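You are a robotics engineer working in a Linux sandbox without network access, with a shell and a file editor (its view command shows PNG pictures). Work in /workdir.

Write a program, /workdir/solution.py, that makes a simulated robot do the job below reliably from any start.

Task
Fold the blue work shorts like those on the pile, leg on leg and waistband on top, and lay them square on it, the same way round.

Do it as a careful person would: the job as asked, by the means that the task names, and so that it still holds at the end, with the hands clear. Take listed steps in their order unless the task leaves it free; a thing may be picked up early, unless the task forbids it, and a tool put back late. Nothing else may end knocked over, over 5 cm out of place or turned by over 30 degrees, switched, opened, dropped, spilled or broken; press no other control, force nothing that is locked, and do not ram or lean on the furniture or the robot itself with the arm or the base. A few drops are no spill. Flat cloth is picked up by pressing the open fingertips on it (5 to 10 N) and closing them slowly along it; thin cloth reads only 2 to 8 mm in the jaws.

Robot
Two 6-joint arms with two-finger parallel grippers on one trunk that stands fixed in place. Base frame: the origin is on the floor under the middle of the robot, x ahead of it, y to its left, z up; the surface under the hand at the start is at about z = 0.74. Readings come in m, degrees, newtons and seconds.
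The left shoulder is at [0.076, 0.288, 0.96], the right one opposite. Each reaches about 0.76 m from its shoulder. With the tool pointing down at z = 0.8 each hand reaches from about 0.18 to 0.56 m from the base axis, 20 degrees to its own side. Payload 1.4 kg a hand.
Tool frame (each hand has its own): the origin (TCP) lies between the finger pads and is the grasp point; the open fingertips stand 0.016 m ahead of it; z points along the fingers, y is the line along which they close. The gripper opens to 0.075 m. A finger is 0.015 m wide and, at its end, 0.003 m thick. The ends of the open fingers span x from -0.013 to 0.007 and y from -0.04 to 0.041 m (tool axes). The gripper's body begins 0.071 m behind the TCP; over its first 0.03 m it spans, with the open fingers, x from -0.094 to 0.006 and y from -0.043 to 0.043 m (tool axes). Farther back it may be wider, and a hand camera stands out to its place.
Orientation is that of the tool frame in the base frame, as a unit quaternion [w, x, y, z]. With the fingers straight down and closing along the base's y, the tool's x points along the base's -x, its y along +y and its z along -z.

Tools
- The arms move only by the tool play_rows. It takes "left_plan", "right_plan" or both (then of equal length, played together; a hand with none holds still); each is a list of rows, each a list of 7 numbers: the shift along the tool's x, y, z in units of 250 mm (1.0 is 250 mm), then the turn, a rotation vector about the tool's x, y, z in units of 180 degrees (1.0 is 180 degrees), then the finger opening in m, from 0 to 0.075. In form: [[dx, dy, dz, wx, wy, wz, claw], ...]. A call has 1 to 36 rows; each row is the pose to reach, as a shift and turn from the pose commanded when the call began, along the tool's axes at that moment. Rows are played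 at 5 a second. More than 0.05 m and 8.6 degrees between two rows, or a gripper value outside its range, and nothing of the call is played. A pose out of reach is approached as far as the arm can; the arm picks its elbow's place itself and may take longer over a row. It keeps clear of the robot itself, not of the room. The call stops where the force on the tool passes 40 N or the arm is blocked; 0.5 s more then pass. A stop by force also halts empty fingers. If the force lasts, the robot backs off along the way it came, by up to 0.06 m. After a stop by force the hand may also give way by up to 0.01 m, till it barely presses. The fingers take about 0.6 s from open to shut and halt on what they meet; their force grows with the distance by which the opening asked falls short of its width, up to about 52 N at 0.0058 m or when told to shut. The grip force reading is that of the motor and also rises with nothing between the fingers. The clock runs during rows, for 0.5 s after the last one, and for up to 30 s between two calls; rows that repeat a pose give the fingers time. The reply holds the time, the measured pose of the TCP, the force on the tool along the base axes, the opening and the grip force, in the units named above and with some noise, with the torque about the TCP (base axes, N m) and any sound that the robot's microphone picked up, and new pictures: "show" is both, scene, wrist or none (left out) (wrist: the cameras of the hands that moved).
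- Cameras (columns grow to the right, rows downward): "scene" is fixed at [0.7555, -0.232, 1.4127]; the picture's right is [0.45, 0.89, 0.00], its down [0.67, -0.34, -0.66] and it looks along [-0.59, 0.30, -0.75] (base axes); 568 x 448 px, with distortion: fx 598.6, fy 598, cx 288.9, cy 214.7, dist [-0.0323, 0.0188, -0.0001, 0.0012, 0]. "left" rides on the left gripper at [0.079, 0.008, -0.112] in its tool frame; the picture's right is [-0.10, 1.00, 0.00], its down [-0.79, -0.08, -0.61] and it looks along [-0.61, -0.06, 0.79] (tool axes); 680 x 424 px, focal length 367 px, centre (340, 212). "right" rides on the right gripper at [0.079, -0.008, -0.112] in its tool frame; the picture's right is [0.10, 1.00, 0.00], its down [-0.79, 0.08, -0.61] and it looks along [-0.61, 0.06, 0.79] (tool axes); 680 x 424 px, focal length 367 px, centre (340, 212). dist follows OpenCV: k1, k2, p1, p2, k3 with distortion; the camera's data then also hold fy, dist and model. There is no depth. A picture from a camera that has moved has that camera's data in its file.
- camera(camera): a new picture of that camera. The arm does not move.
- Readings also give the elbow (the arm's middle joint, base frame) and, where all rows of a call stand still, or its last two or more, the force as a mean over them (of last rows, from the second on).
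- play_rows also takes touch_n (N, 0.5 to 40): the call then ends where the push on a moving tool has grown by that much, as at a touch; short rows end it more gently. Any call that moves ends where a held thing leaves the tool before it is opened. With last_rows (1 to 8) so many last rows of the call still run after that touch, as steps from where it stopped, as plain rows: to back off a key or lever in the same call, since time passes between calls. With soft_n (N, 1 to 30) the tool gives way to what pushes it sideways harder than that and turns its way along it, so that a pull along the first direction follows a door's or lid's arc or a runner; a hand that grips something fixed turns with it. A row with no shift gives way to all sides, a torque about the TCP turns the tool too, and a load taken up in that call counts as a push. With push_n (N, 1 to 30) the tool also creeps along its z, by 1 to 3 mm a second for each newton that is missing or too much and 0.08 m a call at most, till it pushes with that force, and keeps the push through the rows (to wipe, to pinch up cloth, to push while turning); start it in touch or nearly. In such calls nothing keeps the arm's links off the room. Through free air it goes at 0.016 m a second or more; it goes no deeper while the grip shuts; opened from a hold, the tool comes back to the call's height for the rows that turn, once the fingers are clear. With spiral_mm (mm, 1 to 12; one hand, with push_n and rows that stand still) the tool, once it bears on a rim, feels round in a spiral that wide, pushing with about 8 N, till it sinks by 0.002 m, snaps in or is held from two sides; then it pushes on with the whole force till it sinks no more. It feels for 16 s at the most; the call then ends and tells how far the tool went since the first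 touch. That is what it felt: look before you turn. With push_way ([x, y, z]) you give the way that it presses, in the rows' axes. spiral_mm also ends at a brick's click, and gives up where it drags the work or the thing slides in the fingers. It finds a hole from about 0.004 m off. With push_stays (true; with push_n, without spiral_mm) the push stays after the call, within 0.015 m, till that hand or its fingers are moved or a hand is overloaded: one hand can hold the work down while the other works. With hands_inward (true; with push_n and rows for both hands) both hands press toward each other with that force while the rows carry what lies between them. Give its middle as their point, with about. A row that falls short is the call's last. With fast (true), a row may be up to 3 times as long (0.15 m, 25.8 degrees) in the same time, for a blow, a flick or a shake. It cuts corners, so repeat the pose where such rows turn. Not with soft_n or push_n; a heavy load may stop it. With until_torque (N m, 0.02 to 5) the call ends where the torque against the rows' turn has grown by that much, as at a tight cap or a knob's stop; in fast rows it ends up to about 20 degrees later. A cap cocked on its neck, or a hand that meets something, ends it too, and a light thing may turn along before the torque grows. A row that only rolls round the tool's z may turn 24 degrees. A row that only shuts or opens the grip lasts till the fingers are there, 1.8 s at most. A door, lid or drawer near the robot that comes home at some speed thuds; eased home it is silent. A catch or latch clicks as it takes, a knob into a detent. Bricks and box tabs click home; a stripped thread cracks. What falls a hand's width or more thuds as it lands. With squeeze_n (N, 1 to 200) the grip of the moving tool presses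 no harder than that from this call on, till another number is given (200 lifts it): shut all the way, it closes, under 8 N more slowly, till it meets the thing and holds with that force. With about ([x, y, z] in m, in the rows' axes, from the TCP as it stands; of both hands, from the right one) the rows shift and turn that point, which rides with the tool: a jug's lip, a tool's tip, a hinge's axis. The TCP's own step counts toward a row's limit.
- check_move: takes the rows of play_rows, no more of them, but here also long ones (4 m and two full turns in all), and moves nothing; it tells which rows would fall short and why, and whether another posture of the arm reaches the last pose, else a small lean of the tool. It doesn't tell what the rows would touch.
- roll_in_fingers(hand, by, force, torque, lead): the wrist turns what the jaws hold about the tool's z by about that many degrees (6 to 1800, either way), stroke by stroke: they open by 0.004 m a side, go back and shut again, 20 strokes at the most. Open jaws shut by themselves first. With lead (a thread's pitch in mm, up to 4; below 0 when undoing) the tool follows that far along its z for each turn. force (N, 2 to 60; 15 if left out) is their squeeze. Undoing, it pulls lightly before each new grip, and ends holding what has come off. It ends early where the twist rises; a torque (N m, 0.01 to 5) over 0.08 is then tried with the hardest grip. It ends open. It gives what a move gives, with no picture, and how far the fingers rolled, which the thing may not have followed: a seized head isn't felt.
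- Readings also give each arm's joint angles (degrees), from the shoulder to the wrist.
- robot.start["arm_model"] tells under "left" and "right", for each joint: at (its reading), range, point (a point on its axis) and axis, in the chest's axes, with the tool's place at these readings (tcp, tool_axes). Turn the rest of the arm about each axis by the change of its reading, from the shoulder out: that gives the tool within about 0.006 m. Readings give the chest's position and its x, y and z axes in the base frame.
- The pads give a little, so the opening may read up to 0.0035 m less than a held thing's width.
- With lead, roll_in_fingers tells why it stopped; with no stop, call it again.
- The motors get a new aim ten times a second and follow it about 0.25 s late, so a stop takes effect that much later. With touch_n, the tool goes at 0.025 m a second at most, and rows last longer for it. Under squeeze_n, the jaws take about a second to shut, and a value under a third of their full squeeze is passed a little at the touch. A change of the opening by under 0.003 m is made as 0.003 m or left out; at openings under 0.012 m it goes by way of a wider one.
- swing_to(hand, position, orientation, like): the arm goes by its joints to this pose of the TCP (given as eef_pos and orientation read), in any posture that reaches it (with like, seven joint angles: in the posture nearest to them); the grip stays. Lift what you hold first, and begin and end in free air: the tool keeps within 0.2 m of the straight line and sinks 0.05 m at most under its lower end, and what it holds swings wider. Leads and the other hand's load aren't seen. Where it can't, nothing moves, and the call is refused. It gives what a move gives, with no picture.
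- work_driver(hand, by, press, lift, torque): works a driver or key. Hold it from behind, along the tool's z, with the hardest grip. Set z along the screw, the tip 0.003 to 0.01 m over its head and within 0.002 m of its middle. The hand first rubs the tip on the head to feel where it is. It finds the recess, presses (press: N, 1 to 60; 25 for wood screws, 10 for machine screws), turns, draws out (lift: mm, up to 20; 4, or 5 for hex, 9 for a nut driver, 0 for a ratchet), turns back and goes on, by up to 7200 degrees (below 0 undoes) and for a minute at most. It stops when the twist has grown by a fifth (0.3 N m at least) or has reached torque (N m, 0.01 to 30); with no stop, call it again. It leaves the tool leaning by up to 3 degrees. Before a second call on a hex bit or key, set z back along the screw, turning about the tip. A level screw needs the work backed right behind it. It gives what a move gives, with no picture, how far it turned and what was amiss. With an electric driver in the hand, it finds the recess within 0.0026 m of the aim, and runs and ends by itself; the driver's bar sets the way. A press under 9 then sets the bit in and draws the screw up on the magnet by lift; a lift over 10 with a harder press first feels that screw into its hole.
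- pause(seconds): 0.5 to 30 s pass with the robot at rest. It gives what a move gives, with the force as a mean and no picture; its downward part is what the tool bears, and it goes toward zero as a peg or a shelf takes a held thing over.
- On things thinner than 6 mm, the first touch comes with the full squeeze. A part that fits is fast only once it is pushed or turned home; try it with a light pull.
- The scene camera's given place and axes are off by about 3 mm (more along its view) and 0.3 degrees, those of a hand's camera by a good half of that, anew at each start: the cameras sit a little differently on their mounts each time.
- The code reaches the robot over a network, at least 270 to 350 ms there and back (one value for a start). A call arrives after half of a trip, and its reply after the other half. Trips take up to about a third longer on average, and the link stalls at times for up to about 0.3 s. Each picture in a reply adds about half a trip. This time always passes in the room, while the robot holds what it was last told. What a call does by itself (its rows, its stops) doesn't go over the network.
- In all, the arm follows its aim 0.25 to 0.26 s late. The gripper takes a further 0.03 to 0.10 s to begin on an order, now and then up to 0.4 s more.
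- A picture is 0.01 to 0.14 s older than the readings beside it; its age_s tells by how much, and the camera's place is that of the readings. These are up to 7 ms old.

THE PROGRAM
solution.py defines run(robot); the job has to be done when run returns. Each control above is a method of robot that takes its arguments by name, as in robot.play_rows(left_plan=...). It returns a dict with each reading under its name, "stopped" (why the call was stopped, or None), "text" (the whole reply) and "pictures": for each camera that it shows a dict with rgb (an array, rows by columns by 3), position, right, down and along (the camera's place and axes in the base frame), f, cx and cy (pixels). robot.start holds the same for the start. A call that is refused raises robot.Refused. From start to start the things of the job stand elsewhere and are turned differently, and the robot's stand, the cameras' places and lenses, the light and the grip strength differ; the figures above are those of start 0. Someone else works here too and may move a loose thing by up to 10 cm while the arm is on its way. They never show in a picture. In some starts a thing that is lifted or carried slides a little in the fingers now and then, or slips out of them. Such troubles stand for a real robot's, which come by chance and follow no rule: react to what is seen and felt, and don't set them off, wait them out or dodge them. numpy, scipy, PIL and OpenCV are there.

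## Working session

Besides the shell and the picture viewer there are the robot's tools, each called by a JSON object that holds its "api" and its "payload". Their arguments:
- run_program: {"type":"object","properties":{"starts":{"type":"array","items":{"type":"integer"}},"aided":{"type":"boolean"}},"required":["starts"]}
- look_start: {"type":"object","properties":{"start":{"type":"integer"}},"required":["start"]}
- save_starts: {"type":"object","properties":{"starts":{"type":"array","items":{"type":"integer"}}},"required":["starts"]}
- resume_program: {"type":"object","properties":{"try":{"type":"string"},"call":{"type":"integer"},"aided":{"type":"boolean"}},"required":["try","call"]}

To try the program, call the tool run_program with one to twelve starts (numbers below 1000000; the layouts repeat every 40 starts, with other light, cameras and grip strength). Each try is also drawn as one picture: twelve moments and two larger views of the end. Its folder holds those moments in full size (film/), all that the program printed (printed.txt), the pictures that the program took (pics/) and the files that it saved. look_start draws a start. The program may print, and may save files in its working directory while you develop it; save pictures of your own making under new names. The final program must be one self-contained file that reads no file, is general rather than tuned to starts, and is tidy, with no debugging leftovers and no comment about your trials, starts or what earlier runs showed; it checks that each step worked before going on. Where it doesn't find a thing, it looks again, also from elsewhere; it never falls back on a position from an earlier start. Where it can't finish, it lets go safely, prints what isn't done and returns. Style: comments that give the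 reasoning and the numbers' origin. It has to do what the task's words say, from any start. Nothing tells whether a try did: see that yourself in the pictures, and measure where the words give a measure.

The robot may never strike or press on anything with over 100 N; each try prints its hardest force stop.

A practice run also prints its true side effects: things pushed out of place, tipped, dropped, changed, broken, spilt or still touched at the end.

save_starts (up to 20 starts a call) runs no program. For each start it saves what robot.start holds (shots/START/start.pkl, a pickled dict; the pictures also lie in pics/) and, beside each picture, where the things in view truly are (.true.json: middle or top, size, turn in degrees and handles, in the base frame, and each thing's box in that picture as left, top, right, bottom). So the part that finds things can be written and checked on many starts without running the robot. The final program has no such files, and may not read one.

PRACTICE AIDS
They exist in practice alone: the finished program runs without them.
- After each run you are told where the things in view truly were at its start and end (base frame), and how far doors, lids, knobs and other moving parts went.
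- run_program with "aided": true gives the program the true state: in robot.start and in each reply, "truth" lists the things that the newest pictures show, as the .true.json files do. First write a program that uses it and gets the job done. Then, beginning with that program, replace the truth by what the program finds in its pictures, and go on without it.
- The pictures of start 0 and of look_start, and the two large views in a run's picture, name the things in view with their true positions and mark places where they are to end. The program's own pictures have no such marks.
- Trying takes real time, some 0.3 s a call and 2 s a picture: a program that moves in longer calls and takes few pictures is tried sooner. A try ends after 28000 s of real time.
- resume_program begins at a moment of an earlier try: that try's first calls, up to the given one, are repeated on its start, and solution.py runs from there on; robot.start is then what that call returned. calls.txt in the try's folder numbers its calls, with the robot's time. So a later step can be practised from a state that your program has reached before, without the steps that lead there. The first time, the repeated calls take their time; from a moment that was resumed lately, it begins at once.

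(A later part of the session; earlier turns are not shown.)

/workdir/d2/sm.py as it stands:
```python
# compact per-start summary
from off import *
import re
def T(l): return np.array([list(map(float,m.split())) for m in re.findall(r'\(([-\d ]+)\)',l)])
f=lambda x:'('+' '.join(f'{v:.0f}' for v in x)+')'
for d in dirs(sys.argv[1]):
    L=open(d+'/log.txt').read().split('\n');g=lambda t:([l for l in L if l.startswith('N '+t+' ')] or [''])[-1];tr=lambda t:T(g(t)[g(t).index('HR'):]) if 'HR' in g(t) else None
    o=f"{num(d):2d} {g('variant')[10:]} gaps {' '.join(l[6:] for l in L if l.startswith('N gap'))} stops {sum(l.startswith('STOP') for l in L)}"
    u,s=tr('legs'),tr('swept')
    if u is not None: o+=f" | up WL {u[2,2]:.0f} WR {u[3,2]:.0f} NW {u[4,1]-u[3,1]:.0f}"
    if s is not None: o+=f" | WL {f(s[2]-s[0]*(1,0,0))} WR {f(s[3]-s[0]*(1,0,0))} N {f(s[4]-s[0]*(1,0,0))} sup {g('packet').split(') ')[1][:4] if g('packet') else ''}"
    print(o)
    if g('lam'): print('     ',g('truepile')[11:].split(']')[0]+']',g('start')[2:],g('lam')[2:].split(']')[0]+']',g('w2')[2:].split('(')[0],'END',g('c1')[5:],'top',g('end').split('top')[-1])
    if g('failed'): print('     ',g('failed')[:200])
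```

```bash
cd /workdir/d3; cat p3_move.py; cat p4_steps.py
```

```text
# ---------------------------------------------------------------- moving

TIP = vec(-0.003, 0, 0.016)       # middle of the fingertips in the tool frame, from the task
STIFFNESS = vec(80, 80, 80, 11, 11, 11)   # N m / rad of the joints, from presses on the table
JOINTS = [0, 1, 3, 4, 5, 6]       # the third of the seven readings is no joint

# A waypoint: fingertip place, tool orientation, opening, force on the cloth. None keeps a value.
Way = namedtuple("Way", "tip axes gap force", defaults=(None,) * 4)


def cut(starts, ways, step, turn):
    """Waypoints of one or both hands, cut into equally many rows of at most a step and a turn."""
    rows = {hand: [starts[hand]] for hand in ways}
    for together in zip(*ways.values()):
        legs, count = [], 1
        for hand, way in zip(ways, together):
            a = rows[hand][-1]
            b = Way(*(old if new is None else new for old, new in zip(a, way)))
            swing, load = rotation_vector(a.axes.T @ b.axes), np.linalg.norm(b.force - a.force)
            angle = np.linalg.norm(swing)
            count = max(count, (np.linalg.norm(b.tip - a.tip) + 0.016 * angle + 0.006 * load) / step,
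                        (np.degrees(angle) + 0.8 * load) / turn)
            legs.append((hand, a, b, swing))
        for hand, a, b, swing in legs:
            for t in np.linspace(0, 1, int(np.ceil(count)) + 1)[1:]:
                rows[hand].append(Way(a.tip + t * (b.tip - a.tip), a.axes @ rotation(t * swing),
                                      a.gap + t * (b.gap - a.gap), a.force + t * (b.force - a.force)))
    return {hand: row[1:] for hand, row in rows.items()}


class Arm:
    """Kinematics from the robot's arm model, and the arm's errors once they are known."""

    def __init__(self, model, chest):
        self.at = np.radians(model["at"])[JOINTS]
        self.points = np.array(model["point"])[JOINTS] + chest
        self.axes = np.array(model["axis"])[JOINTS]
        self.axes /= np.linalg.norm(self.axes, axis=1)[:, None]
        self.tcp = np.array(model["tcp"]) + chest
        self.tool = Rotation.from_matrix(np.array(model["tool_axes"]).T).as_matrix()
        self.least, self.most = np.radians(np.array(model["range"])[JOINTS] + (3, -3)).T
        self.least[2] = np.radians(35)
        self.error = np.zeros(12)

    def forward(self, angles):
        """The TCP, the tool's axes and the Jacobian (turn, then shift)."""
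        turn, shift, points, axes = np.eye(3), np.zeros(3), [], []
        for point, axis, change in zip(self.points, self.axes, angles - self.at):
            points.append(turn @ point + shift)
            axes.append(turn @ axis)
            joint = rotation(axis * change)
            turn, shift = turn @ joint, shift + turn @ (point - joint @ point)
        tcp = turn @ self.tcp + shift
        return tcp, turn @ self.tool, np.hstack([axes, np.cross(axes, tcp - np.array(points))]).T

    def bearing(self, place):
        return heading_of(place - self.points[0])

    def distance(self, place):
        return np.linalg.norm((place - self.points[0])[:2])

    def inverse(self, tcp, axes, angles=None):
        """Joint angles for a pose, elbow up, and whether they reach it."""
        if angles is None:
            angles = np.radians([self.bearing(tcp) * self.axes[0, 2], 25, 90, 55, 90, 0])
        scale = np.repeat([0.3, 1.0], 3)
        for _ in range(40):
            now, tool, jacobian = self.forward(angles)
            miss = scale * np.r_[cv2.Rodrigues(axes @ tool.T)[0][:, 0], tcp - now]
            if np.linalg.norm(miss) < 3e-4:
                return angles, True
            jacobian *= scale[:, None]
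            step = jacobian.T @ np.linalg.solve(jacobian @ jacobian.T + 1e-4 * np.eye(6), miss)
            step = np.clip(angles + step * min(1, 0.5 / np.abs(step).max()), self.least, self.most) - angles
            if np.abs(step).max() < 1e-4:
                break
            angles = angles + step
        return angles, False

    def reaching(self, tip, axes, heading=None):
        """The orientation, leaned outward no more than it takes for the fingertips to get there."""
        heading = self.bearing(tip) if heading is None else heading
        for tilt in range(0, 76, 3):
            leaned = lean(tilt, heading) @ axes
            if self.inverse(tip - leaned @ TIP, leaned)[1]:
                return leaned
        raise Failed(f"{np.round(tip, 2)} is out of reach")


class Bot:
    """The robot, moved by true fingertip poses and with corrected cameras."""

    def __init__(self, robot):
        self.robot, self.reply = robot, robot.start
        chest = np.array(robot.start["chest position"])
        self.arms = {hand: Arm(robot.start["arm_model"][hand], chest) for hand in HANDS}
        self.commanded, self.goal, self.lens = {}, {}, {}
        for hand in HANDS:
            tcp, axes = self.reading(hand)
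            self.lens[hand] = (robot.start["pictures"][hand]["position"] - tcp) @ axes - TIP
            self.adopt(hand, min(self.gap(hand), 0.075))

    def gap(self, hand):
        return float(self.reply[hand + "_finger_gap"])

    def angles(self, hand):
        return np.radians(self.reply[hand + "_joint angles"])[JOINTS]

    def reading(self, hand):
        w, x, y, z = self.reply[hand + "_orientation"]
        return np.array(self.reply[hand + "_eef_pos"]), Rotation.from_quat([x, y, z, w]).as_matrix()

    def fingertips(self, hand):
        """Where the fingertips truly are, and the tool's true axes."""
        arm, (tcp, axes) = self.arms[hand], self.reading(hand)
        twist = arm.forward(self.angles(hand))[2] @ arm.error[:6]
        axes = rotation(twist[:3]) @ axes
        return tcp + twist[3:] + axes @ TIP, axes

    def adopt(self, hand, gap):
        """Take the measured pose as the commanded one, as the robot does after a stop."""
        self.commanded[hand] = Way(*self.reading(hand), gap, ZERO)
        self.goal[hand] = Way(*self.fingertips(hand), gap, ZERO)

    def view(self, camera, picture=None):
        picture = self.reply["pictures"][camera] if picture is None else picture
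        if camera not in HANDS:
            return View(picture)
        arm, (tcp, axes) = self.arms[camera], self.reading(camera)
        lever = np.zeros((6, 12))
        lever[:, :6] = arm.forward(self.angles(camera))[2]
        lever[:3, 6:9] = lever[3:, 9:] = axes
        lever[3:, 6:9] = np.cross(axes.T, tcp - picture["position"]).T
        view = View(picture, camera, tcp, lever)
        view.correct(lever @ arm.error)
        return view

    def _commands(self, hand, rows):
        """The poses to ask for: less the arm's errors, plus the joints' give under the force."""
        arm, angles, poses = self.arms[hand], self.angles(hand), []
        for tip, axes, gap, force in rows:
            tcp = tip - axes @ TIP
            angles = arm.inverse(tcp, axes, angles)[0]
            jacobian = arm.forward(angles)[2]
            give = jacobian.T @ np.r_[np.cross(axes @ TIP, force), force] / STIFFNESS
            twist = jacobian @ (give - arm.error[:6])
            poses.append(Way(tcp + twist[3:], rotation(twist[:3]) @ axes, gap, ZERO))
        return poses

    def move(self, step=0.045, look=False, **ways):
        """Move one or both hands through waypoints; with look, return their views at the end."""
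        goals = cut(self.goal, {hand: way + [Way()] * look for hand, way in ways.items()}, step, 7.8)
        rows = cut(self.commanded, {hand: self._commands(hand, goals[hand]) for hand in ways}, 0.0495, 8.5)
        count = len(next(iter(rows.values())))
        for first in range(0, count, 36):
            call = {"show": "wrist"} if look and first + 36 >= count else {}
            for hand in ways:
                tcp, axes = self.commanded[hand][:2]
                call[hand + "_plan"] = [
                    np.r_[(row.tip - tcp) @ axes / 0.25, rotation_vector(axes.T @ row.axes) / np.pi,
                          np.clip(row.gap, 0, 0.075)].tolist() for row in rows[hand][first:first + 36]]
            try:
                self.reply = self.robot.play_rows(**call)
            except self.robot.Refused as refusal:
                raise Failed(f"a move was refused: {refusal}") from refusal
            trouble = self.reply["stopped"] or ("out of reach" in self.reply["text"] and "out of reach")
            for hand in ways:
                self.commanded[hand], self.goal[hand] = rows[hand][:first + 36][-1], goals[hand][-1]
                if trouble:
                    self.adopt(hand, self.commanded[hand].gap)
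            if trouble:
                raise Failed(f"a move was stopped: {trouble}")
        return [self.view(hand) for hand in ways] if look else None

    def travel(self, look=False, **targets):
        """Go through free air with all joints turning evenly, which keeps every pose within reach."""
        ends, ways = {}, {}
        for hand, target in targets.items():
            goal = self.goal[hand]
            target = Way(*(old if new is None else new for old, new in zip(goal._replace(force=ZERO), target)))
            ends[hand] = [self.arms[hand].inverse(w.tip - w.axes @ TIP, w.axes)[0] for w in (goal, target)], target
        count = max(int(np.degrees(np.abs(b - a).max()) / 20) + 1 for (a, b), _ in ends.values())
        for hand, ((a, b), target) in ends.items():
            ways[hand] = []
            for k in np.arange(1, count) / count:
                tcp, axes, _ = self.arms[hand].forward(a + k * (b - a))
                gap = self.goal[hand].gap + k * (target.gap - self.goal[hand].gap)
                ways[hand].append(Way(tcp + axes @ TIP, axes, gap, ZERO))
            ways[hand].append(target)
        return self.move(look=look, **ways)


# ---------------------------------------------------------------- skills

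PARKED = {hand: Way(vec(0.3, 0.36 * side, 0.95), pointing_down(-65 * side, 3), 0.0)
          for hand, side in SIDE.items()}
ONE_LAYER, FOUR_LAYERS = 0.0012, 0.0048


def resting(place, axes, gap, height):
    """The fingertips' middle when their lowest edge is at a height above the table."""
    return vec(place[0], place[1], TABLE + height + 0.01 * abs(axes[2, 0]) + gap / 2 * abs(axes[2, 1]))


def reach(bot, hand, tip, axes, gap=None, heading=None):
    return Way(tip, bot.arms[hand].reaching(tip, axes, heading), gap)


def viewpoint(bot, hand, place, heading, tilt=0.0, height=0.34):
    """The pose that puts a hand's camera over a place; shut fingers hide least."""
    axes = pointing_down(heading, tilt)
    return reach(bot, hand, vec(place[0], place[1], TABLE + height) - axes @ bot.lens[hand], axes, 0.0)


def look_from_both_sides(bot, place, back=0.065, height=0.34):
    return bot.travel(look=True, **{
        hand: viewpoint(bot, hand, place + vec(-back, side * 0.27, 0), -78 * side, 0, height)
        for hand, side in SIDE.items()})


def look_down(bot, place, swing=70):
    """Two views from nearly straight above, by the right hand, so that the fingers hide different parts."""
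    bearing, views = bot.arms["right"].bearing(place), []
    now = heading_of(-bot.goal["right"].axes[:, 0])
    inward = min(0.05, bot.arms["right"].distance(place) - 0.28)
    for heading in sorted((bearing - swing, bearing + swing), key=lambda h: abs(h - now)):
        spot = place - inward * toward(bearing) - 0.1 * toward(heading)
        views += bot.travel(look=True, right=viewpoint(bot, "right", spot, heading, -22, 0.43))
    return views


def expect(what, views, outline, guess, reach=0.12, turn=20):
    """The frame of an outline that has to be in the views."""
    frame, seen = locate(views, outline, guess, reach, turn)
    if seen < 0.6 or conflict(views, outline, frame) > 0.15:
        raise Failed(f"the pictures do not show {what}")
    return frame


def pinch(bot, hand, thing, place, axes, gap, shift, force, depth, least, lift=0.03):
    """Press the open fingertips on the cloth, shut them along it, and lift."""
    press = up(-force)
    views = bot.travel(look=True, **{hand: Way(resting(place, axes, gap, depth + 0.06), axes, gap)})
    if conflict(views, *thing) > 0.3:
        raise Failed("the cloth is no longer where it was seen")
    bot.move(0.02, **{hand: [Way(resting(place, axes, gap, depth + 0.022)),
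                             Way(resting(place, axes, gap, depth)), Way(force=press), Way()]})
    for _ in range(3):
        done = 1 - bot.gap(hand) / gap
        ways = [Way(resting(place + k * shift, axes, gap * (1 - k), depth), axes, gap * (1 - k), press)
                for k in np.arange(1, 9) / 8 if k > done + 0.05 or k == 1]
        try:
            bot.move(**{hand: ways + [Way()]})
            break
        except Failed:
            continue
    bot.move(0.02, **{hand: [Way(gap=0.0, force=ZERO), Way(bot.goal[hand].tip + up(lift))]})
    if bot.gap(hand) < least:
        raise Failed(f"the pinch holds only {1000 * bot.gap(hand):.1f} mm of cloth")


def carry(bot, hand, ways, step=0.03):
    bot.move(step, **{hand: ways})
    if bot.gap(hand) < ONE_LAYER:
        raise Failed("the cloth slipped out of the fingers")


def gliding(bot, hand, start, end, heading, turn, gap, force, height):
    """Waypoints that come down on the cloth, slide it along under a press, and rise again."""
    along = (end - start) / (np.linalg.norm(end - start) + 0.005)
    ways = []
    for k in np.linspace(0, 1, 4):
        place, facing = start + k * (end - start), heading + k * turn
        axes = bot.arms[hand].reaching(resting(place, np.eye(3), 0, height + 0.03) + 0.01 * toward(facing),
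                                       pointing_down(facing), facing)
        ways.append(Way(resting(place, axes, gap, height), axes, gap, up(-force) + 0.3 * force * along))
    first, last = ways[0], ways[-1]
    above = first._replace(tip=first.tip + up(0.06), force=ZERO)
    return above, ([Way(first.tip), Way(force=up(-force))] + ways
                   + [Way(force=up(-force)), Way(force=ZERO), Way(last.tip + up(0.06))])


def glide(bot, hand, start, end, turn=0.0, gap=0.07, force=10, height=0.008):
    heading = bot.arms[hand].bearing((start + end) / 2) - turn / 2
    above, ways = gliding(bot, hand, start, end, heading, turn, gap, force, height)
    bot.travel(**{hand: above})
    bot.move(0.025, **{hand: ways})


def let_go(bot):
    """Lower whatever is held, open, and take both hands up and aside."""
    for hand in HANDS:
        tip, axes, gap, _ = bot.goal[hand]
        ways = []
        if gap == 0 and bot.gap(hand) > ONE_LAYER:
            tip = vec(tip[0], tip[1], min(tip[2], TABLE + 0.06))
            ways += [Way(tip, force=ZERO), Way(gap=0.04), Way()]
        if tip[2] < TABLE + 0.12:
            ways += [Way(force=ZERO), reach(bot, hand, vec(tip[0], tip[1], TABLE + 0.12), axes)]
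        if ways:
            bot.move(0.03, **{hand: ways})
    bot.travel(**PARKED)


# ---------------------------------------------------------------- steps

def survey(bot):
    views = [bot.view(camera) for camera in HANDS + ("scene",)]
    for nearer in (0.0, 0.03, 0.05):
        middle = search(views, FLAT, Frame((0.22, 0), 0), 0.24, 30, 0.03)(0.25, 0)[1] / 2
        views = [] if nearer else views
        for x, y, z, heading, tilt in ((0.22, 0.22, 0.985, 0, -8), (0.42, 0.28, 0.955, -75, 0),
                                       (0.5, 0.22, 0.865, -10, 8)):
            views += bot.move(look=True, **{
                hand: [reach(bot, hand, vec(x, middle + side * (y - nearer), z + nearer / 2),
                             pointing_down(side * heading, tilt), 0.075)] for hand, side in SIDE.items()})
        flat, errors = calibrate(views, search(views, FLAT, Frame((0.22, 0), 0), 0.24, 30, 0.03))
        if support(views, FLAT, flat) > 0.8:
            for hand in HANDS:
                bot.arms[hand].error = errors[hand]
                bot.goal[hand] = Way(*bot.fingertips(hand), 0.075, ZERO)
            return flat
    raise Failed("the pictures do not show the flat shorts")


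def slide_to_left_hand(bot, job):
    goal = Frame((0.19, 0.185), np.clip(job.shorts.heading, -8, 8) - 3)
    for _ in range(3):
        if np.linalg.norm(job.shorts.origin - goal.origin) > 0.05:
            above, ways = {}, {}
            for hand, spot, force, lag in (("left", (0.22, 0.2), 9, 0.012), ("right", (0.23, -0.13), 8, 0.0)):
                start, end = job.shorts(*spot), goal(*spot) + lag * goal.v
                first, last = bot.arms[hand].bearing(start), bot.arms[hand].bearing(end)
                above[hand], ways[hand] = gliding(bot, hand, start, end, first, last - first, 0.05, force, 0.004)
            bot.travel(**above)
            bot.move(0.025, **ways)
            job.shorts = goal
        views = bot.travel(look=True, left=Way(goal(0.03, 0.15, 0.23), pointing_down(0, -6), 0.0),
                           right=Way(goal(0.06, -0.25, 0.23), pointing_down(25, -4), 0.0))
        job.shorts = expect("the waist", views, WAIST, locate(views, FLAT, job.shorts)[0], 0, 0)
        if np.linalg.norm(job.shorts.origin - goal.origin) <= 0.05:
            return
    raise Failed("the shorts do not slide")


def fold_waist(bot, job):
    waist = job.shorts
    gap, axes = 0.04, pointing_down(waist.heading, -20)
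    bot.travel(right=Way(vec(0.33, -0.25, 0.95), pointing_down(35)))
    pinch(bot, "left", (WAIST, waist), waist(0.022, 0.177), axes, gap, -gap / 2 * waist.v, 8, 0.003, ONE_LAYER)
    radius = 0.152
    arc = [waist(0.022 - 0.018 * k, radius * np.cos(k * np.pi) - 0.006 * k, 0.014 + 0.7 * radius * np.sin(k * np.pi))
           for k in np.arange(1, 7) / 6]
    carry(bot, "left", [reach(bot, "left", tip, axes, heading=-90) for tip in arc])
    tip, out = arc[-1], -waist.v
    axes = bot.arms["left"].reaching(tip + 0.05 * out + up(0.05), axes, -90)
    bot.move(0.025, left=[Way(tip + 0.012 * out, gap=0.03), Way(), Way(tip + 0.05 * out + up(0.004), axes),
                          Way(tip + 0.05 * out + up(0.07))])


def fold_leg(bot, job):
    waist, gap, inset = job.shorts, 0.045, 0.03
    guess = waist.at(0.2, 0.245, 53).at(-0.48, -0.314)
    views = bot.travel(look=True, left=Way(guess(0.44, 0.28, 0.13), pointing_down(guess.heading), 0.075),
                       right=viewpoint(bot, "right", waist(0.25, -0.36), 30, 0, 0.32))
    corner = expect("the left hem's corner", views[:1], HEM_CORNER, guess, 0.1, 25)
    job.shorts = leg = expect("the right leg", views[1:], LEGS, waist, 0.1, 15)
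    bot.travel(right=PARKED["right"])
    pinch(bot, "left", (HEM_CORNER, corner), corner(0.48 - inset, 0.311 - gap / 2), pointing_down(corner.heading),
          gap, ZERO, 12, 0.002, ONE_LAYER)
    start, end = resting(bot.goal["left"].tip, np.eye(3), 0, 0.014), leg(0.48 - inset, -0.311 + gap - K["hover"], 0.014)
    middle, top = (start + end) / 2, waist(0.27, -0.03, 0.16)
    carry(bot, "left", [
        reach(bot, "left", middle + (start - middle) * np.cos(k * np.pi) + (top - middle) * np.sin(k * np.pi),
              pointing_down(corner.heading + (leg.heading - corner.heading) * min(1, 1.3 * k)))
        for k in np.arange(1, 9) / 8], 0.035)
    clear = end - 0.03 * leg.v + vec(-0.012, 0, 0.004)
    bot.move(0.025, left=[Way(end - 0.008 * leg.v, gap=0.03), Way(),
                          reach(bot, "left", clear, pointing_down(leg.heading)), Way(clear + vec(-0.03, 0.02, 0.07))])
    job.shorts = expect("leg on leg", look_from_both_sides(bot, leg(0.26, -0.14)), HALF, leg)


def smooth_hem(bot, job):
    for start, end in (((0.43, -0.24), (0.455, -0.34)), ((0.33, -0.235), (0.335, -0.325))):
        glide(bot, "right", job.shorts(*start), job.shorts(*end), gap=0.0, force=0.5)
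    bot.travel(right=PARKED["right"])


def fold_band(bot, job):
    half = job.shorts
    ahead = max(0.01, 0.26 - half(0, -0.1)[0])
    glide(bot, "left", half(0.3, -0.14), half(0.3 + ahead, -0.14), gap=0.05, force=8)
    job.shorts = half.at(ahead, 0)
    views = look_from_both_sides(bot, job.shorts(0.2, -0.13))
    job.shorts = half = expect("leg on leg", views, HALF, job.shorts)
    band = fit(views, BAND, half)

    gap, held, high = 0.07, 0.08, 0.2
    axes = pointing_down(half.heading - 90)
    place = band(held - gap / 2, -0.11)
    across = half.local(place)[1]
    back = (0.25 - half(0, across)[0]) / half.u[0]
    aside = across + 0.14 * (0.14 - back)
    legs = half.at(back + 0.4 - held - 0.48, 0.02)
    bot.travel(right=viewpoint(bot, "right", legs(0.2, -0.45), legs.heading + 30, 20, 0.35))
    pinch(bot, "left", (BAND, band), place, axes, gap, gap / 2 * half.u, 16, 0.004, FOUR_LAYERS, 0.04)

    def through(frame, points):
        return [reach(bot, "left", frame(u, v, z), lean(tilt, frame.heading) @ axes, heading=frame.heading)
                for u, v, z, tilt in points]

    job.shorts = legs
    carry(bot, "left", through(half, [(held + 0.02, across, 0.7 * high, 0),
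                                      (min(held, back + 0.05), (across + aside) / 2, high, 0), (back, aside, high, 0)]))
    job.shorts = legs = expect("the hems", bot.move(look=True, right=[Way()]), LEGS, legs, 0.08)
    land, v = 0.48 + K["overhang"] - held, -0.1
    carry(bot, "left", through(legs, [(land - 0.2, v, 0.97 * high, 0), (land - 0.1, v, 0.8 * high, -5),
                                      (land - 0.03, v, 0.45 * high, -10), (land, v, 0.03, -15)]))
    opened, lifted = through(legs, [(land + 0.01, v, 0.028, -10), (land + 0.01, v, 0.1, 0)])
    bot.move(0.02, left=[opened._replace(gap=0.035), Way(), lifted])


FOLD = (0.48 - 0.194, -0.005)


def plough(bot, packet, across):
    axes = lean(K["plean"], packet.heading) @ pointing_down(packet.heading - 90)
    z0, z1 = K["pz"]
    ways = [reach(bot, "left", packet(u, across, z), axes, 0.0, packet.heading)
            for u, z in ((0.06, 0.1), (0.07, z0), (0.17, z0), (0.28, z1), (0.28, 0.09))]
    bot.travel(left=ways[0])
    bot.move(0.02, left=ways[1:])


def unroll_band(bot, job):
    lip = np.array([[(0.232, v, 0.015) for v in np.arange(-0.16, -0.025, 0.005)]])
    for across in (-0.1, -0.06, -0.14):
        plough(bot, job.shorts.at(*FOLD), across)
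        views = look_from_both_sides(bot, job.shorts.at(*FOLD)(*MIDDLE))
        packet = expect("the folded pair", views, BODY, job.shorts.at(*FOLD))
        job.shorts = packet.at(-FOLD[0], -FOLD[1])
        if np.mean(evidence(views, lip @ packet.axes.T + packet.origin) < 0) < 0.1:
            return
    print("The waistband has not turned out flat.")


def find_pile(bot, job):
    pile = Frame((0.4, -0.52), 0).at(*-MIDDLE)
    for swing in (70, 70, 50, 85):
        job.outlook = pile(*MIDDLE), swing
        job.before = look_down(bot, *job.outlook)
        pile, seen = locate(job.before, PILE, pile, 0.18, 30)
        if seen > 0.65 and np.linalg.norm(pile(*MIDDLE) - job.outlook[0]) < 0.08:
            job.pile = Frame(pile(0.135, -0.153), pile.heading + 2).at(*-MIDDLE)
            return
    raise Failed("the pictures do not show the pile")


def line_up(bot, job):
    bot.travel(left=PARKED["left"])
    find_pile(bot, job)
    goal = job.pile.at(*K["corner"]).at(0, 0.279)
    for _ in range(3):
        packet = job.shorts.at(*FOLD)
        start, end = packet(0.09, -0.15), goal(0.09, -0.15)
        way = np.linalg.norm(end - start)
        glide(bot, "right", start, end + (end - start) / way * min(0.016, 0.1 * way), 1.1 * (goal.heading - packet.heading))
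        job.shorts = goal.at(-FOLD[0], -FOLD[1])
        views = look_down(bot, goal(*MIDDLE))
        packet = locate(views, PACKET, goal)[0]
        job.shorts = packet.at(-FOLD[0], -FOLD[1])
        if conflict(views, PILE, job.pile) > 0.3:
            raise Failed("the pile is no longer where it was seen")
        if np.linalg.norm(packet(*MIDDLE) - goal(*MIDDLE)) < 0.04 and abs(packet.heading - goal.heading) < 12:
            return
    raise Failed("the folded pair does not slide")


def pull_onto_pile(bot, job):
    packet, pile = job.shorts.at(*FOLD), job.pile
    span, tilt = K["span"], 10
    while True:
        axes = lean(tilt, packet.heading) @ pointing_down(packet.heading - 88)
        if tilt > 30 or bot.arms["right"].inverse(packet(span / 2, -0.255, 0.06) - axes @ TIP, axes)[1]:
            break
        tilt += 3
    log('N tilt', tilt)
    pinch(bot, "right", (BODY, packet), packet(span / 2 - 0.007, -0.255), axes, span / np.cos(np.radians(tilt)),
          -span / 2 * packet.u, 10, 0.002, FOUR_LAYERS)
    job.shorts = pile.at(-FOLD[0], -FOLD[1])
    end, via, lift, turned = pile(*K["end"]), pile(*K["via"]), K["lift"], packet.heading - pile.heading
    for tip, turn, tilt in ((resting(bot.goal["right"].tip, axes, 0, lift), turned, K["lean"]), (via + up(lift), turned, K["lean"]),
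                            (via + 0.6 * (end - via) + up(lift - 0.005), 0.3 * turned, K["lean"]), (end + up(0.05), 0, 15)):
        axes = lean(tilt, pile.heading + turn) @ pointing_down(pile.heading + turn - 85)
        carry(bot, "right", [reach(bot, "right", tip, axes)]); log('N drag', np.round(pile.local(bot.fingertips('right')[0]) * 1000), truth_line(pile), 'C', corners_line(pile))
    opened, drawn, lifted = (reach(bot, "right", end - by * pile.u + up(z), axes, 0.035)
                             for by, z in ((0.01, 0.054), (0.045, 0.06), (0.045, 0.13)))
    bot.move(0.02, right=[opened, Way(), drawn, lifted])


def square_up(bot, job):
    pile = job.pile
    for last in (False, False, True):
        top = fit(look_down(bot, *job.outlook), ON_PILE, pile, (0.05, 0.04, 0.03, 0.02, 0.015, 0.012, 0.012), job.before)
        off = max(np.linalg.norm(top(*corner) - pile(*corner)) for corner in PACKET.points[::20])
        seen_top(bot, pile, top, off)
        if off < K["off"] or last:
            return
        glide(bot, "right", top(0.11, -0.14), pile(0.11, -0.14), pile.heading - top.heading, force=K["gforce"], height=0.04)
```

```bash
cd /workdir/d3; cat dev.py; cat x2.py; cat sm.py; cat lg.sh; cat ov.py; cat dry.py
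```

```text
# ================= development hooks
import pickle, time, sys
np.set_printoptions(precision=3, suppress=True, linewidth=200)
D = dict(n=0, bot=None, f=None, t0=time.time(), tag='start')
def log(*a):
    if D['f'] is None: D['f'] = open('log.txt', 'w')
    print(*a, file=D['f'], flush=True)
def truth_line(frame=None):
    T = [t for t in D['bot'].reply.get('truth', []) if 'own_corners' in t]
    if not T: return ''
    t = T[0]; c = np.array(t['own_corners'] + [t['neck']]); c = frame.local(c) if frame else c
    return ' '.join(n + '(' + ' '.join(f'{v*1000:.0f}' for v in p) + ')' for n, p in zip(['HR', 'HL', 'WL', 'WR', 'N'], c)) + f" top {(t['top_z']-TABLE)*1000:.0f}"
def corners_line(frame):
    T = [t for t in D['bot'].reply.get('truth', []) if 'own_corners' in t]
    if not T: return ''
    c = frame.local(np.array(T[0]['corners']))
    return ' '.join('(' + ' '.join(f'{v*1000:.0f}' for v in p) + ')' for p in c)
def note(tag, *a):
    if isinstance(a[0], Frame):
        f = a[0]; log('N', tag, f'({f.origin[0]*1000:.0f} {f.origin[1]*1000:.0f} {f.heading:.1f})', *[np.round(x, 2) for x in a[1:]], truth_line(f))
    else: log('N', tag, *[np.round(x * 1000, 1) for x in a])
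_move, _view, _init = Bot.move, Bot.view, Bot.__init__
def caller():
    f = sys._getframe(2); names = []
    while f and f.f_code.co_name != 'run': names.append(f.f_code.co_name); f = f.f_back
    return [n for n in names if n[0] != '<' and n not in ('move', 'travel', 'finish', 'work')][::-1] or ['run']
def init(s, robot): D['bot'] = s; _init(s, robot)
def move(s, *a, **k):
    who = '/'.join(caller())
    try: return _move(s, *a, **k)
    except Failed as e: log('STOP', who, e, [l[-110:] for l in s.reply['text'].split('\n') if 'out of reach' in l]); raise
    finally:
        L = s.reply; o = f"[{L['clock']:.1f}|{time.time()-D['t0']:.0f}] {who}"
        for h in HANDS:
            if h in k:
                p, R = s.fingertips(h); g = s.goal[h]
                o += f" |{h[0]} {(p*1000).round().astype(int)} e{((p-g[0])*1000).round().astype(int)} F{np.round(L[h+'_wrist_force']).astype(int)} g{s.gap(h)*1000:.1f} q{np.degrees(s.angles(h)).round().astype(int)}"
        log(' '.join(o.split())); t = truth_line()
        if t: log('     T', t)
def view(s, camera, picture=None):
    p = dict(s.reply['pictures'][camera] if picture is None else picture); v = _view(s, camera, picture)
    p['read'] = {k: x for k, x in s.reply.items() if k not in ('pictures', 'text', 'arm_model')}; p['cam'] = camera
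    p['x'] = {h: s.arms[h].error.copy() for h in HANDS}
    p['true'] = dict(position=v.position, right=v.axes[0], down=v.axes[1], along=v.axes[2], **{k: p[k] for k in ('f', 'cx', 'cy', 'fy', 'dist') if k in p})
    pickle.dump(p, open(f"s{D['n']:03d}_{caller()[0].replace('_','')}_{camera[0]}.pkl", 'wb')); D['n'] += 1
    return v
Bot.move, Bot.view, Bot.__init__ = move, view, init
def which(robot):
    p = robot.start['pictures']['scene']['position']
    return min(CAMS, key=lambda k: np.linalg.norm(p - CAMS[k]))
CAMS={0: [0.7555, -0.232, 1.4127], 1: [0.4045, -0.463, 1.2572], 2: [0.4606, 0.5437, 1.2472], 3: [0.7337, -0.2835, 1.3886], 4: [0.4949, -0.4308, 1.3885], 5: [0.7251, -0.1928, 1.4084], 6: [0.5762, 0.4464, 1.3377], 7: [0.7176, -0.0756, 1.4279], 8: [0.6766, 0.3034, 1.4343], 9: [0.6815, 0.3466, 1.3492], 10: [0.5276, 0.4488, 1.2386], 11: [0.5954, -0.2213, 1.4485], 12: [0.533, -0.3794, 1.3516], 13: [0.7742, -0.2322, 1.348], 14: [0.7764, 0.3582, 1.3573], 15: [0.724, -0.4007, 1.2767], 16: [0.7516, -0.2441, 1.3524], 17: [0.6566, -0.4385, 1.266], 18: [0.343, -0.5406, 1.2425], 19: [0.1811, 0.4306, 1.2875], 20: [0.6014, 0.49, 1.2361], 21: [0.7225, -0.2263, 1.4123], 22: [0.7752, 0.2765, 1.2538], 23: [0.6866, -0.2126, 1.426], 24: [0.7625, -0.2795, 1.3359], 25: [0.3643, -0.4901, 1.3105], 26: [0.7112, -0.0929, 1.4329], 27: [0.7393, 0.1721, 1.393], 28: [0.5204, -0.5512, 1.2726], 29: [0.7507, -0.0714, 1.4484], 30: [0.175, 0.4827, 1.3447], 31: [0.7277, 0.0308, 1.4196], 32: [0.6134, 0.3824, 1.4318], 33: [0.762, 0.0506, 1.3926], 34: [0.5904, 0.423, 1.352], 35: [0.3162, 0.4825, 1.2478], 36: [0.8115, -0.2736, 1.3633], 37: [0.7288, 0.0605, 1.4269], 38: [0.7726, 0.0211, 1.3855], 39: [0.7008, -0.2787, 1.343]}
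PILES={0: (0.446, -0.565, -101.0), 1: (0.381, -0.431, -101.0), 2: (0.376, -0.523, -94.0), 3: (0.398, -0.614, -81.0), 4: (0.372, -0.513, -93.0), 5: (0.382, -0.572, -75.0), 6: (0.388, -0.521, -95.0), 7: (0.412, -0.501, -89.0), 8: (0.441, -0.465, -77.0), 9: (0.402, -0.512, -90.0), 10: (0.395, -0.617, -88.0), 11: (0.333, -0.494, -89.0), 13: (0.4, -0.506, -89.0), 14: (0.452, -0.412, -73.0), 21: (0.425, -0.629, -88.0), 23: (0.407, -0.531, -91.0), 24: (0.39, -0.56, -107.0), 26: (0.401, -0.494, -97.0), 29: (0.417, -0.55, -81.0), 30: (0.401, -0.491, -96.0), 31: (0.366, -0.589, -93.0), 32: (0.403, -0.397, -91.0), 33: (0.336, -0.47, -88.0), 34: (0.425, -0.456, -86.0), 39: (0.434, -0.422, -80.0)}

K = dict(hover=0.008, overhang=0.066, plean=25, pz=(0.015, 0.022), off=0.012, gforce=8, lift=0.085, lean=30, theta=49, span=0.06, end=(0.022, -0.275))
def wrap(name, before=None, after=None):
    f = globals()[name]
    def g(*a, **k):
        if before: before(*a, **k)
        r = f(*a, **k)
        if after: after(r, *a, **k)
        return r
    g.__code__ = g.__code__.replace(co_name='work'); globals()[name] = g
def oname(o): return [k for k, v in globals().items() if v is o][0]
wrap('locate', after=lambda r, v, o, *a, **k: note(oname(o) + '.' + caller()[0], r[0], r[1], _conflict(v, o, r[0])))
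_conflict = conflict
wrap('conflict', after=lambda r, v, o, *a: log('N conflict', caller()[-1], oname(o), round(r, 2)) if caller()[-1] != 'expect' else None)
wrap('pinch', after=lambda r, bot, hand, *a: note('gap', bot.gap(hand)))
def side_view(bot, p):
    bot.travel(right=reach(bot, 'right', p + vec(-0.03, -0.22, 0.15), lean(42, 90) @ pointing_down(80), 0.075)); peek(bot)
def peek(bot): bot.move(look=True, right=[Way()])
#wrap('plough', before=lambda bot, p, v: (side_view(bot, p(0.18, -0.1)), note('rolled', p)), after=lambda r, bot, p, v: (peek(bot), note('ploughed', p)))
def true_pile(bot, F):
    T = [t for t in bot.reply.get('truth', []) if 'folded' in t['name']]
    log('N truepile', *[np.round(np.r_[(F.local(np.array(t['centre']))[:2] - MIDDLE) * 1000, t['yaw'] + 90 - F.heading], 1) for t in sorted(T, key=lambda t: -t['centre'][2])])
wrap('pull_onto_pile', before=lambda bot, job: log('N start', np.round(job.pile.local(job.shorts(*FOLD))[:2] * 1000), round(job.shorts.heading - job.pile.heading, 1), corners_line(job.shorts.at(*FOLD))))
wrap('square_up', after=lambda r, bot, job: (true_pile(bot, job.pile), note('end', job.pile), log('N c1', corners_line(job.pile))))
def true_pose(bot, P):
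    T = [t for t in bot.reply.get('truth', []) if 'own_corners' in t]; Q = [t for t in bot.reply.get('truth', []) if 'folded' in t['name'] and t['centre'][2] > 0.755]
    if not T or not Q: return ''
    P = Frame(Q[0]['centre'], Q[0]['yaw'] + 90).at(*-MIDDLE); c = P.local(np.array(T[0]['corners']))[:, :2]
    M = np.array([(0, 0), (0, -0.279), (0.194, -0.302), (0.262, 0)]); C = np.array([c[np.argmin(np.linalg.norm(c - m, axis=1))] for m in M])
    a, b = M - M.mean(0), C - C.mean(0); h = np.degrees(np.arctan2((a[:, 0] * b[:, 1] - a[:, 1] * b[:, 0]).sum(), (a * b).sum()))
    return str(np.r_[(C.mean(0) + about_z(h)[:2, :2] @ (MIDDLE - M.mean(0)) - MIDDLE) * 1000, h].round().astype(int))
def seen_top(bot, P, top, off): log('N top seen', np.r_[(P.local(top(*MIDDLE))[:2] - MIDDLE) * 1000, top.heading - P.heading, off * 1000].round().astype(int), 'true', true_pose(bot, P), truth_line(P))
from types import SimpleNamespace
def run(robot):
    k = which(robot); bot = Bot(robot)
    V = {0: 'a', 24: 'b', 17: 'c', 21: 'd', 25: 'a', 10: 'b', 22: 'c', 15: 'd', 19: 'c', 23: 'a', 8: 'b', 18: 'd'}[k]; K['gforce'] = (4, 8, 12)[k % 3]; log('N variant', V, K['gforce'])
    K.update(zip(('corner', 'via'), dict(a=((0.19, 0.07, 60), (0.25, -0.12)), b=((0.2, 0.07, 40), (0.26, -0.08)), c=((0.17, 0.07, 60), (0.21, -0.17)), d=((0.2, 0.07, 25), (0.27, -0.02)))[V]))
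    try:
        job = SimpleNamespace(shorts=survey(bot))
        for step in (slide_to_left_hand, fold_waist, fold_leg, smooth_hem, fold_band, unroll_band, line_up, pull_onto_pile, square_up): step(bot, job)
    except Failed as e: log('N failed', e)
    let_go(bot)
# compact per-start summary: sm.py RUN [p][d][e]
import sys,re,glob,numpy as np
def T(l): return np.array([list(map(float,m.split())) for m in re.findall(r'\(([-\d ]+)\)',l[l.index('HR'):] if 'HR' in l else l)])
f=lambda x:'('+' '.join(f'{v:.0f}' for v in x)+')'
W=sys.argv[2] if len(sys.argv)>2 else 'pe'
for d in sorted(glob.glob(f'/workdir/runs/{sys.argv[1]}_*'),key=lambda d:int(d.split('start')[1])):
    L=open(d+'/log.txt').read().split('\n');G=lambda t:[l for l in L if l.startswith('N '+t+' ')];g=lambda t:(G(t) or [''])[-1]
    o=f"{d.split('start')[1]} {g('variant')[10:]}"
    if 'g' in W: o+=f" gaps {' '.join(l[6:] for l in G('gap'))} stops {sum(l.startswith('STOP') for l in L)}"
    if 'p' in W:
        for l in G('ploughed'):
            if 'HR' in l: s=T(l);o+=' |'+''.join(f(s[i]) for i in (2,3,4))
        l=g('BODY.unroll_band')
        if 'HR' in l: s=T(l);o+=' hem'+f(s[0])+f(s[1])+f' N{s[4,0]:.0f}'
    if 'd' in W:
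        o+=' '+g('start')[8:].split('(')[0]
        for l in G('drag'):
            if 'HR' in l: s=T(l);o+=' |'+f(np.array(l.split('[')[1].split(']')[0].split(),float))+f(s[0])+f(s[1])
    if 'e' in W and 'HR' in g('end'):
        s=T(g('end'));c=T(g('c1'));p=np.array(g('truepile').split('[')[1].split(']')[0].split(),float)
        o+=f" END over n{-c[:,0].min():.0f} f{c[:,0].max()-262:.0f} r{-302-c[:,1].min():.0f} l{c[:,1].max():.0f} HR{f(s[0])} HL{f(s[1])} W{f(s[2])}{f(s[3])} N{f(s[4])} top{g('end').split('top')[-1]} pile{f(p)}"
    if 't' in W: o+=' '+g('start')[8:].split('(')[0]+' | '.join(l[11:].split('HR')[0].replace('true','t') for l in G('top'))
    print(' '.join(o.split()))
    for l in G('failed')+G('said'): print('     ',l[:200])
#!/bin/bash
# lg.sh RUN regex [starts]
for d in $(ls -d /workdir/runs/$1_* | sort -t t -k3 -n); do s=${d##*start}; if [ -n "$3" ] && ! [[ ",$3," == *",$s,"* ]]; then continue; fi
echo "== $s gaps$(grep '^N gap' $d/log.txt | cut -c6- | tr -d '\n')"; grep -E "^N ($2)|STOP|failed" $d/log.txt | sed 's/^N //' | cut -c1-170; done
# ov.py RUN starts cols x0,x1,y0,y1,res,z tag[:i-j]...   (pile-relative y if y0,y1 given with P prefix)
from off import *
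a=sys.argv[4];rel=a[0]=='P';a=list(map(float,a.lstrip('P').split(',')));ims=[]
exec(open('/workdir/dev/piles.txt').read())
for d in dirs(sys.argv[1],sys.argv[2]):
    b=Bot(FakeRobot(num(d)));x,y=np.array(a[0:2]),np.array(a[2:4])
    if rel:
        l=[l for l in open(d+'/log.txt') if l.startswith('N pile ')][-1].split('(')[1].split(')')[0].split();c=Frame((float(l[0])/1000,float(l[1])/1000),float(l[2]))(0.127,-0.15);x=x+c[0];y=y+c[1]
    for t in sys.argv[5:]:
        tag,*sl=t.split(':');fs=sorted(glob.glob(f'{d}/s???_{tag}_[lr].pkl'))
        if sl: fs=fs[slice(*[int(v) if v else None for v in sl])]
        if not fs: ims.append(np.zeros((10,10,3),np.uint8));continue
        im=ortho([oldview(b,f) for f in fs],[pickle.load(open(f,'rb'))['rgb'] for f in fs],x,y,a[4],a[5]);ims.append(label(im,f'{num(d)} {t}'))
grid(ims,int(sys.argv[3]))
# kinematic dry run: perfect arm, locate() returns its guess
import inspect,sys,pickle,os,numpy as np
os.makedirs('/tmp/dry',exist_ok=True);os.chdir('/tmp/dry')
src=open('/workdir/solution.py').read()
for k in map(int,sys.argv[1].split(',')):
    G={};exec(src,G);st=pickle.load(open(f'/workdir/shots/{k}/start.pkl','rb'));Rot=G['Rotation']
    class R:
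        start=st
        class Refused(Exception): pass
        def __init__(s):
            s.arm={h:G['Arm'](st['arm_model'][h],np.array(st['chest position'])) for h in G['HANDS']};s.r=dict(st);s.q={h:s.arm[h].at.copy() for h in s.arm};s.pose={}
            for h in s.arm: w,x,y,z=st[h+'_orientation'];s.pose[h]=(np.array(st[h+'_eef_pos']),Rot.from_quat([x,y,z,w]).as_matrix())
        def play_rows(s,show=None,**k):
            r=s.r=dict(s.r)
            for h in s.arm:
                if h+'_plan' not in k: continue
                rows=np.array(k[h+'_plan']);p0,R0=s.pose[h];pp,RR=p0,R0;bad=[];zs=[p0[2]];assert 1<=len(rows)<=36 and rows[:,6].min()>=0 and rows[:,6].max()<=0.075
                for row in rows:
                    p=p0+R0@row[:3]*0.25;Q=R0@G['rotation'](row[3:6]*np.pi);d=np.linalg.norm(p-pp);a=np.degrees(np.linalg.norm(G['rotation_vector'](RR.T@Q)))
                    if d>0.05 or a>8.6: print(' ROW too long',round(d,3),round(a,1),r['clock'],p.round(3),np.degrees(s.q[h]).round(),[f.function for f in inspect.stack()[1:9]])
                    q,ok=s.arm[h].inverse(p,Q,s.q[h]);s.q[h]=q;pp,RR=p,Q;e=np.linalg.norm(s.arm[h].forward(q)[0]-p)
                    lim=np.degrees(np.minimum(q-s.arm[h].least,s.arm[h].most-q))
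                    if not ok and (e>0.009 or lim[5]<0.1): bad.append((round(e,3),p.round(2).tolist(),np.degrees(q).round().tolist()))
                    zs.append(p[2])
                who=[f.function for f in inspect.stack()[1:9] if f.function not in('move','run','<module>')]
                if bad: print(' noreach',h,len(bad),max(bad),who)
                if 'travel' in who and min(zs)<min(zs[0],zs[-1])-0.01 and min(zs)<0.85: print(' dips',np.round([zs[0],min(zs),zs[-1]],3),who)
                s.pose[h]=(p,Q);x,y,z,w=Rot.from_matrix(Q).as_quat();r[h+'_eef_pos']=p;r[h+'_orientation']=[w,x,y,z];r[h+'_finger_gap']=max(row[6],0.008 if p[2]<0.99 and row[6]==0 and any(f.function in('pinch','carry') for f in inspect.stack()[1:6]) else 0);r[h+'_joint angles']=np.degrees(np.insert(q,2,0))
            r['clock']+=len(rows)/5+0.9;return r
    rob=R();b=G['Bot'](rob);V=[G['View'](st['pictures'][c]) for c in ('left','right','scene')];flat=G['search'](V,G['FLAT'],G['Frame']((0.22,0),0),0.24,30,0.03);flat=G['Frame'](flat.origin,4)
    G['Bot'].view=lambda s,c,p=None:None;G['search']=lambda *a:flat;G['calibrate']=lambda v,f:(f,{h:np.zeros(12) for h in G['HANDS']});G['support']=lambda *a:1.0;G['conflict']=lambda *a:0;G['evidence']=lambda *a:np.ones(3)
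    x,y,a={**G['PILES'],17:(0.381,-0.518,-84),25:(0.454,-0.515,-112),22:(0.382,-0.611,-76),15:(0.397,-0.581,-72),19:(0.475,-0.62,-109),18:(0.405,-0.541,-76)}.get(k,(0.4,-0.5,-90));PF=G['Frame']((x,y),a+90).at(-0.131,0.158);G['locate']=lambda v,o,g,*a,**k:(PF if inspect.stack()[1].function=='find_pile' else g,1.0);G['fit']=lambda v,o,g,*a:g.at(0.02,0,4) if len(a)>1 else g
    print('start',k);G['run'](rob);print('  clock',round(rob.r['clock']),[l for l in open('log.txt') if 'failed' in l])
```

```bash
cd /workdir/runs; ls | tail -30; ls 018_*start10 | grep -v pkl; cat 018_*start10/printed.txt | head; for f in 018_*start10/*.txt 018_*start10/*.json; do echo $f; wc $f; done; cd /workdir/d3; python3 sm.py 018 ge; cat off.py; df -h /workdir | tail -1
```

```text
016_start21
016_start22
016_start23
016_start24
016_start25
016_start8
017_start0
017_start10
017_start15
017_start17
017_start18
017_start19
017_start21
017_start22
017_start23
017_start24
017_start25
017_start8
018_start0
018_start10
018_start15
018_start17
018_start18
018_start19
018_start21
018_start22
018_start23
018_start24
018_start25
018_start8
calls.txt
film
film.png
log.txt
pics
printed.txt
solution.py
018_start10/calls.txt
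  72  288 1471 018_start10/calls.txt
018_start10/log.txt
  178  3625 17448 018_start10/log.txt
018_start10/printed.txt
0 0 0 018_start10/printed.txt
018_*start10/*.json
0 a 4 gaps 4.4 2.1 8.4 8.0 stops 1 END over n15 f-9 r-18 l9 HR(217 -284 36) HL(205 -284 50) W(268 -160 36)(249 -182 58) N(249 -1 62) top 64 pile(8 -2 0)
8 b 12 gaps 8.0 2.3 11.0 6.8 stops 0 END over n13 f-22 r-13 l9 HR(216 -289 33) HL(197 -274 51) W(254 -152 38)(236 -190 42) N(236 -7 59) top 59 pile(6 7 1)
10 b 8 gaps 4.0 3.7 7.8 7.5 stops 1 END over n22 f-26 r3 l2 HR(197 -305 34) HL(191 -296 52) W(247 -163 36)(227 -186 68) N(233 -7 61) top 75 pile(-4 -2 0)
15 d 4 gaps 4.9 3.6 8.4 7.0 stops 0 END over n1 f0 r-6 l3 HR(208 -290 35) HL(204 -296 49) W(272 -175 35)(261 -185 54) N(261 1 56) top 64 pile(4 -6 -0)
17 c 12 gaps 6.1 3.6 8.6 stops 0
      N failed the pinch holds only 4.3 mm of cloth
18 d 4 gaps 4.8 3.0 8.5 7.4 stops 0 END over n20 f-20 r-22 l19 HR(220 -279 35) HL(211 -284 53) W(268 -155 36)(254 -172 51) N(240 12 59) top 63 pile(10 -3 0)
19 c 8 gaps 7.3 2.9 8.6 8.6 stops 2 END over n23 f-33 r-22 l43 HR(229 -265 34) HL(217 -260 54) W(258 -112 39)(249 -153 49) N(223 26 45) top 66 pile(9 5 0)
21 d 4 gaps 4.6 3.1 9.2 8.8 stops 0 END over n23 f-26 r-16 l12 HR(205 -286 35) HL(198 -285 51) W(252 -157 35)(237 -180 53) N(233 4 61) top 63 pile(-5 0 -0)
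22 c 8 gaps 3.4 3.8 9.0 8.0 stops 0 END over n21 f-29 r-30 l43 HR(233 -267 36) HL(211 -259 56) W(265 -109 34)(253 -162 41) N(232 20 43) top 63 pile(16 2 1)
23 a 12 gaps 5.4 3.5 8.5 7.7 stops 0 END over n21 f-19 r-2 l6 HR(205 -300 33) HL(200 -289 59) W(262 -164 34)(243 -187 44) N(240 -2 60) top 61 pile(3 -4 -1)
24 b 4 gaps 5.9 3.6 7.5 7.5 stops 0 END over n15 f-11 r-3 l2 HR(203 -299 35) HL(193 -299 54) W(269 -169 34)(247 -191 44) N(247 -5 62) top 63 pile(4 -5 1)
25 a 8 gaps 7.0 3.7 8.3 6.0 stops 0 END over n27 f-23 r-11 l20 HR(211 -291 34) HL(203 -286 54) W(269 -142 37)(254 -177 47) N(237 7 60) top 60 pile(4 -1 -0)
import pickle,glob,os,sys,json,time
for f in ('p1_base.py','p2_see.py','p3_move.py'): exec(open('/workdir/d3/'+f).read())
np.set_printoptions(precision=3,suppress=True,linewidth=200)
def dirs(run,which='all'):
    ds=sorted(glob.glob(f'/workdir/runs/{run}_*'),key=lambda d:int(d.split('start')[1].split('_')[0]))
    return ds if which=='all' else [glob.glob(f'/workdir/runs/{run}_*start{s}')[0] for s in str(which).split(',')]
def num(d): return int(d.split('start')[1].split('_')[0])
class FakeRobot:
    def __init__(s,k): s.start=pickle.load(open(f'/workdir/shots/{k%40}/start.pkl','rb'))
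def oldview(b,f,err=True):
    p=pickle.load(open(f,'rb'));b.reply=p['read']
    if err:
        for h in HANDS: b.arms[h].error=p['x'][h]
    return b.view(p['cam'],p)
def views(b,d,tag,err=True,cams='lr'): return [oldview(b,f,err) for f in sorted(glob.glob(f'{d}/s???_{tag}_[{cams}].pkl'))]
def shorts(b): return [t for t in b.reply['truth'] if 'own_corners' in t][0]
def tframe(b):
    c=np.array(shorts(b)['own_corners']);return Frame((c[2]+c[3])/2,heading_of(c[2]-c[3])-90)
def diff(a,t): return np.round(np.r_[t.local(a.origin)[:2]*1000,a.heading-t.heading],1)
def ortho(V,pics,x,y,res,z):
    X,Y=np.meshgrid(np.arange(x[1],x[0],-res),np.arange(y[1],y[0],-res),indexing='ij');P=np.stack([X,Y,np.full_like(X,TABLE+z)],-1)
    best=np.zeros(X.shape);out=np.zeros(X.shape+(3,),np.uint8)
    for v,rgb in zip(V,pics):
        s=(P-v.position)@v.axes.T;uv=(s[...,:2]/np.maximum(s[...,2:],1e-3)*v.focal+v.centre).clip(-9,9999).astype(np.float32)
        im=cv2.remap(np.ascontiguousarray(rgb[:,:,::-1]),uv[...,0],uv[...,1],cv2.INTER_LINEAR)
        m=cv2.morphologyEx((v.kind==0).astype(np.uint8),cv2.MORPH_OPEN,np.ones((7,7)));m=cv2.dilate(m,np.ones((5,5)))
        ok=cv2.remap((1-0.95*m).astype(np.float32),uv[...,0],uv[...,1],cv2.INTER_NEAREST)
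        d=P-v.position;w=ok*np.abs(d[...,2])/(d**2).sum(-1);k=w>best;out[k]=im[k];best[k]=w[k]
    return np.clip(255*(out/255.)**0.8,0,255).astype(np.uint8)
def dots(im,P,x,y,res,col):
    r=np.rint((x[1]-P[:,0])/res).astype(int);c=np.rint((y[1]-P[:,1])/res).astype(int);k=(r>=0)&(r<im.shape[0])&(c>=0)&(c<im.shape[1]);im[r[k],c[k]]=col
def world(o,f): return f.origin[:2]+o.points@f.axes[:2,:2].T
def grid(ims,cols,out='/workdir/pics/m.jpg'):
    h=max(i.shape[0] for i in ims);w=max(i.shape[1] for i in ims);ims=[np.pad(i,((0,h-i.shape[0]+2),(0,w-i.shape[1]+2),(0,0))) for i in ims]
    while len(ims)%cols: ims.append(ims[0]*0)
    cv2.imwrite(out,np.vstack([np.hstack(ims[i:i+cols]) for i in range(0,len(ims),cols)]),[cv2.IMWRITE_JPEG_QUALITY,90])
def label(im,t): cv2.putText(im,t,(4,14),0,0.5,(0,0,255),1,cv2.LINE_AA);return im
/dev/vda        252G  5.9G   76G   8% /wc: '018_*start10/*.json': No such file or directory
```

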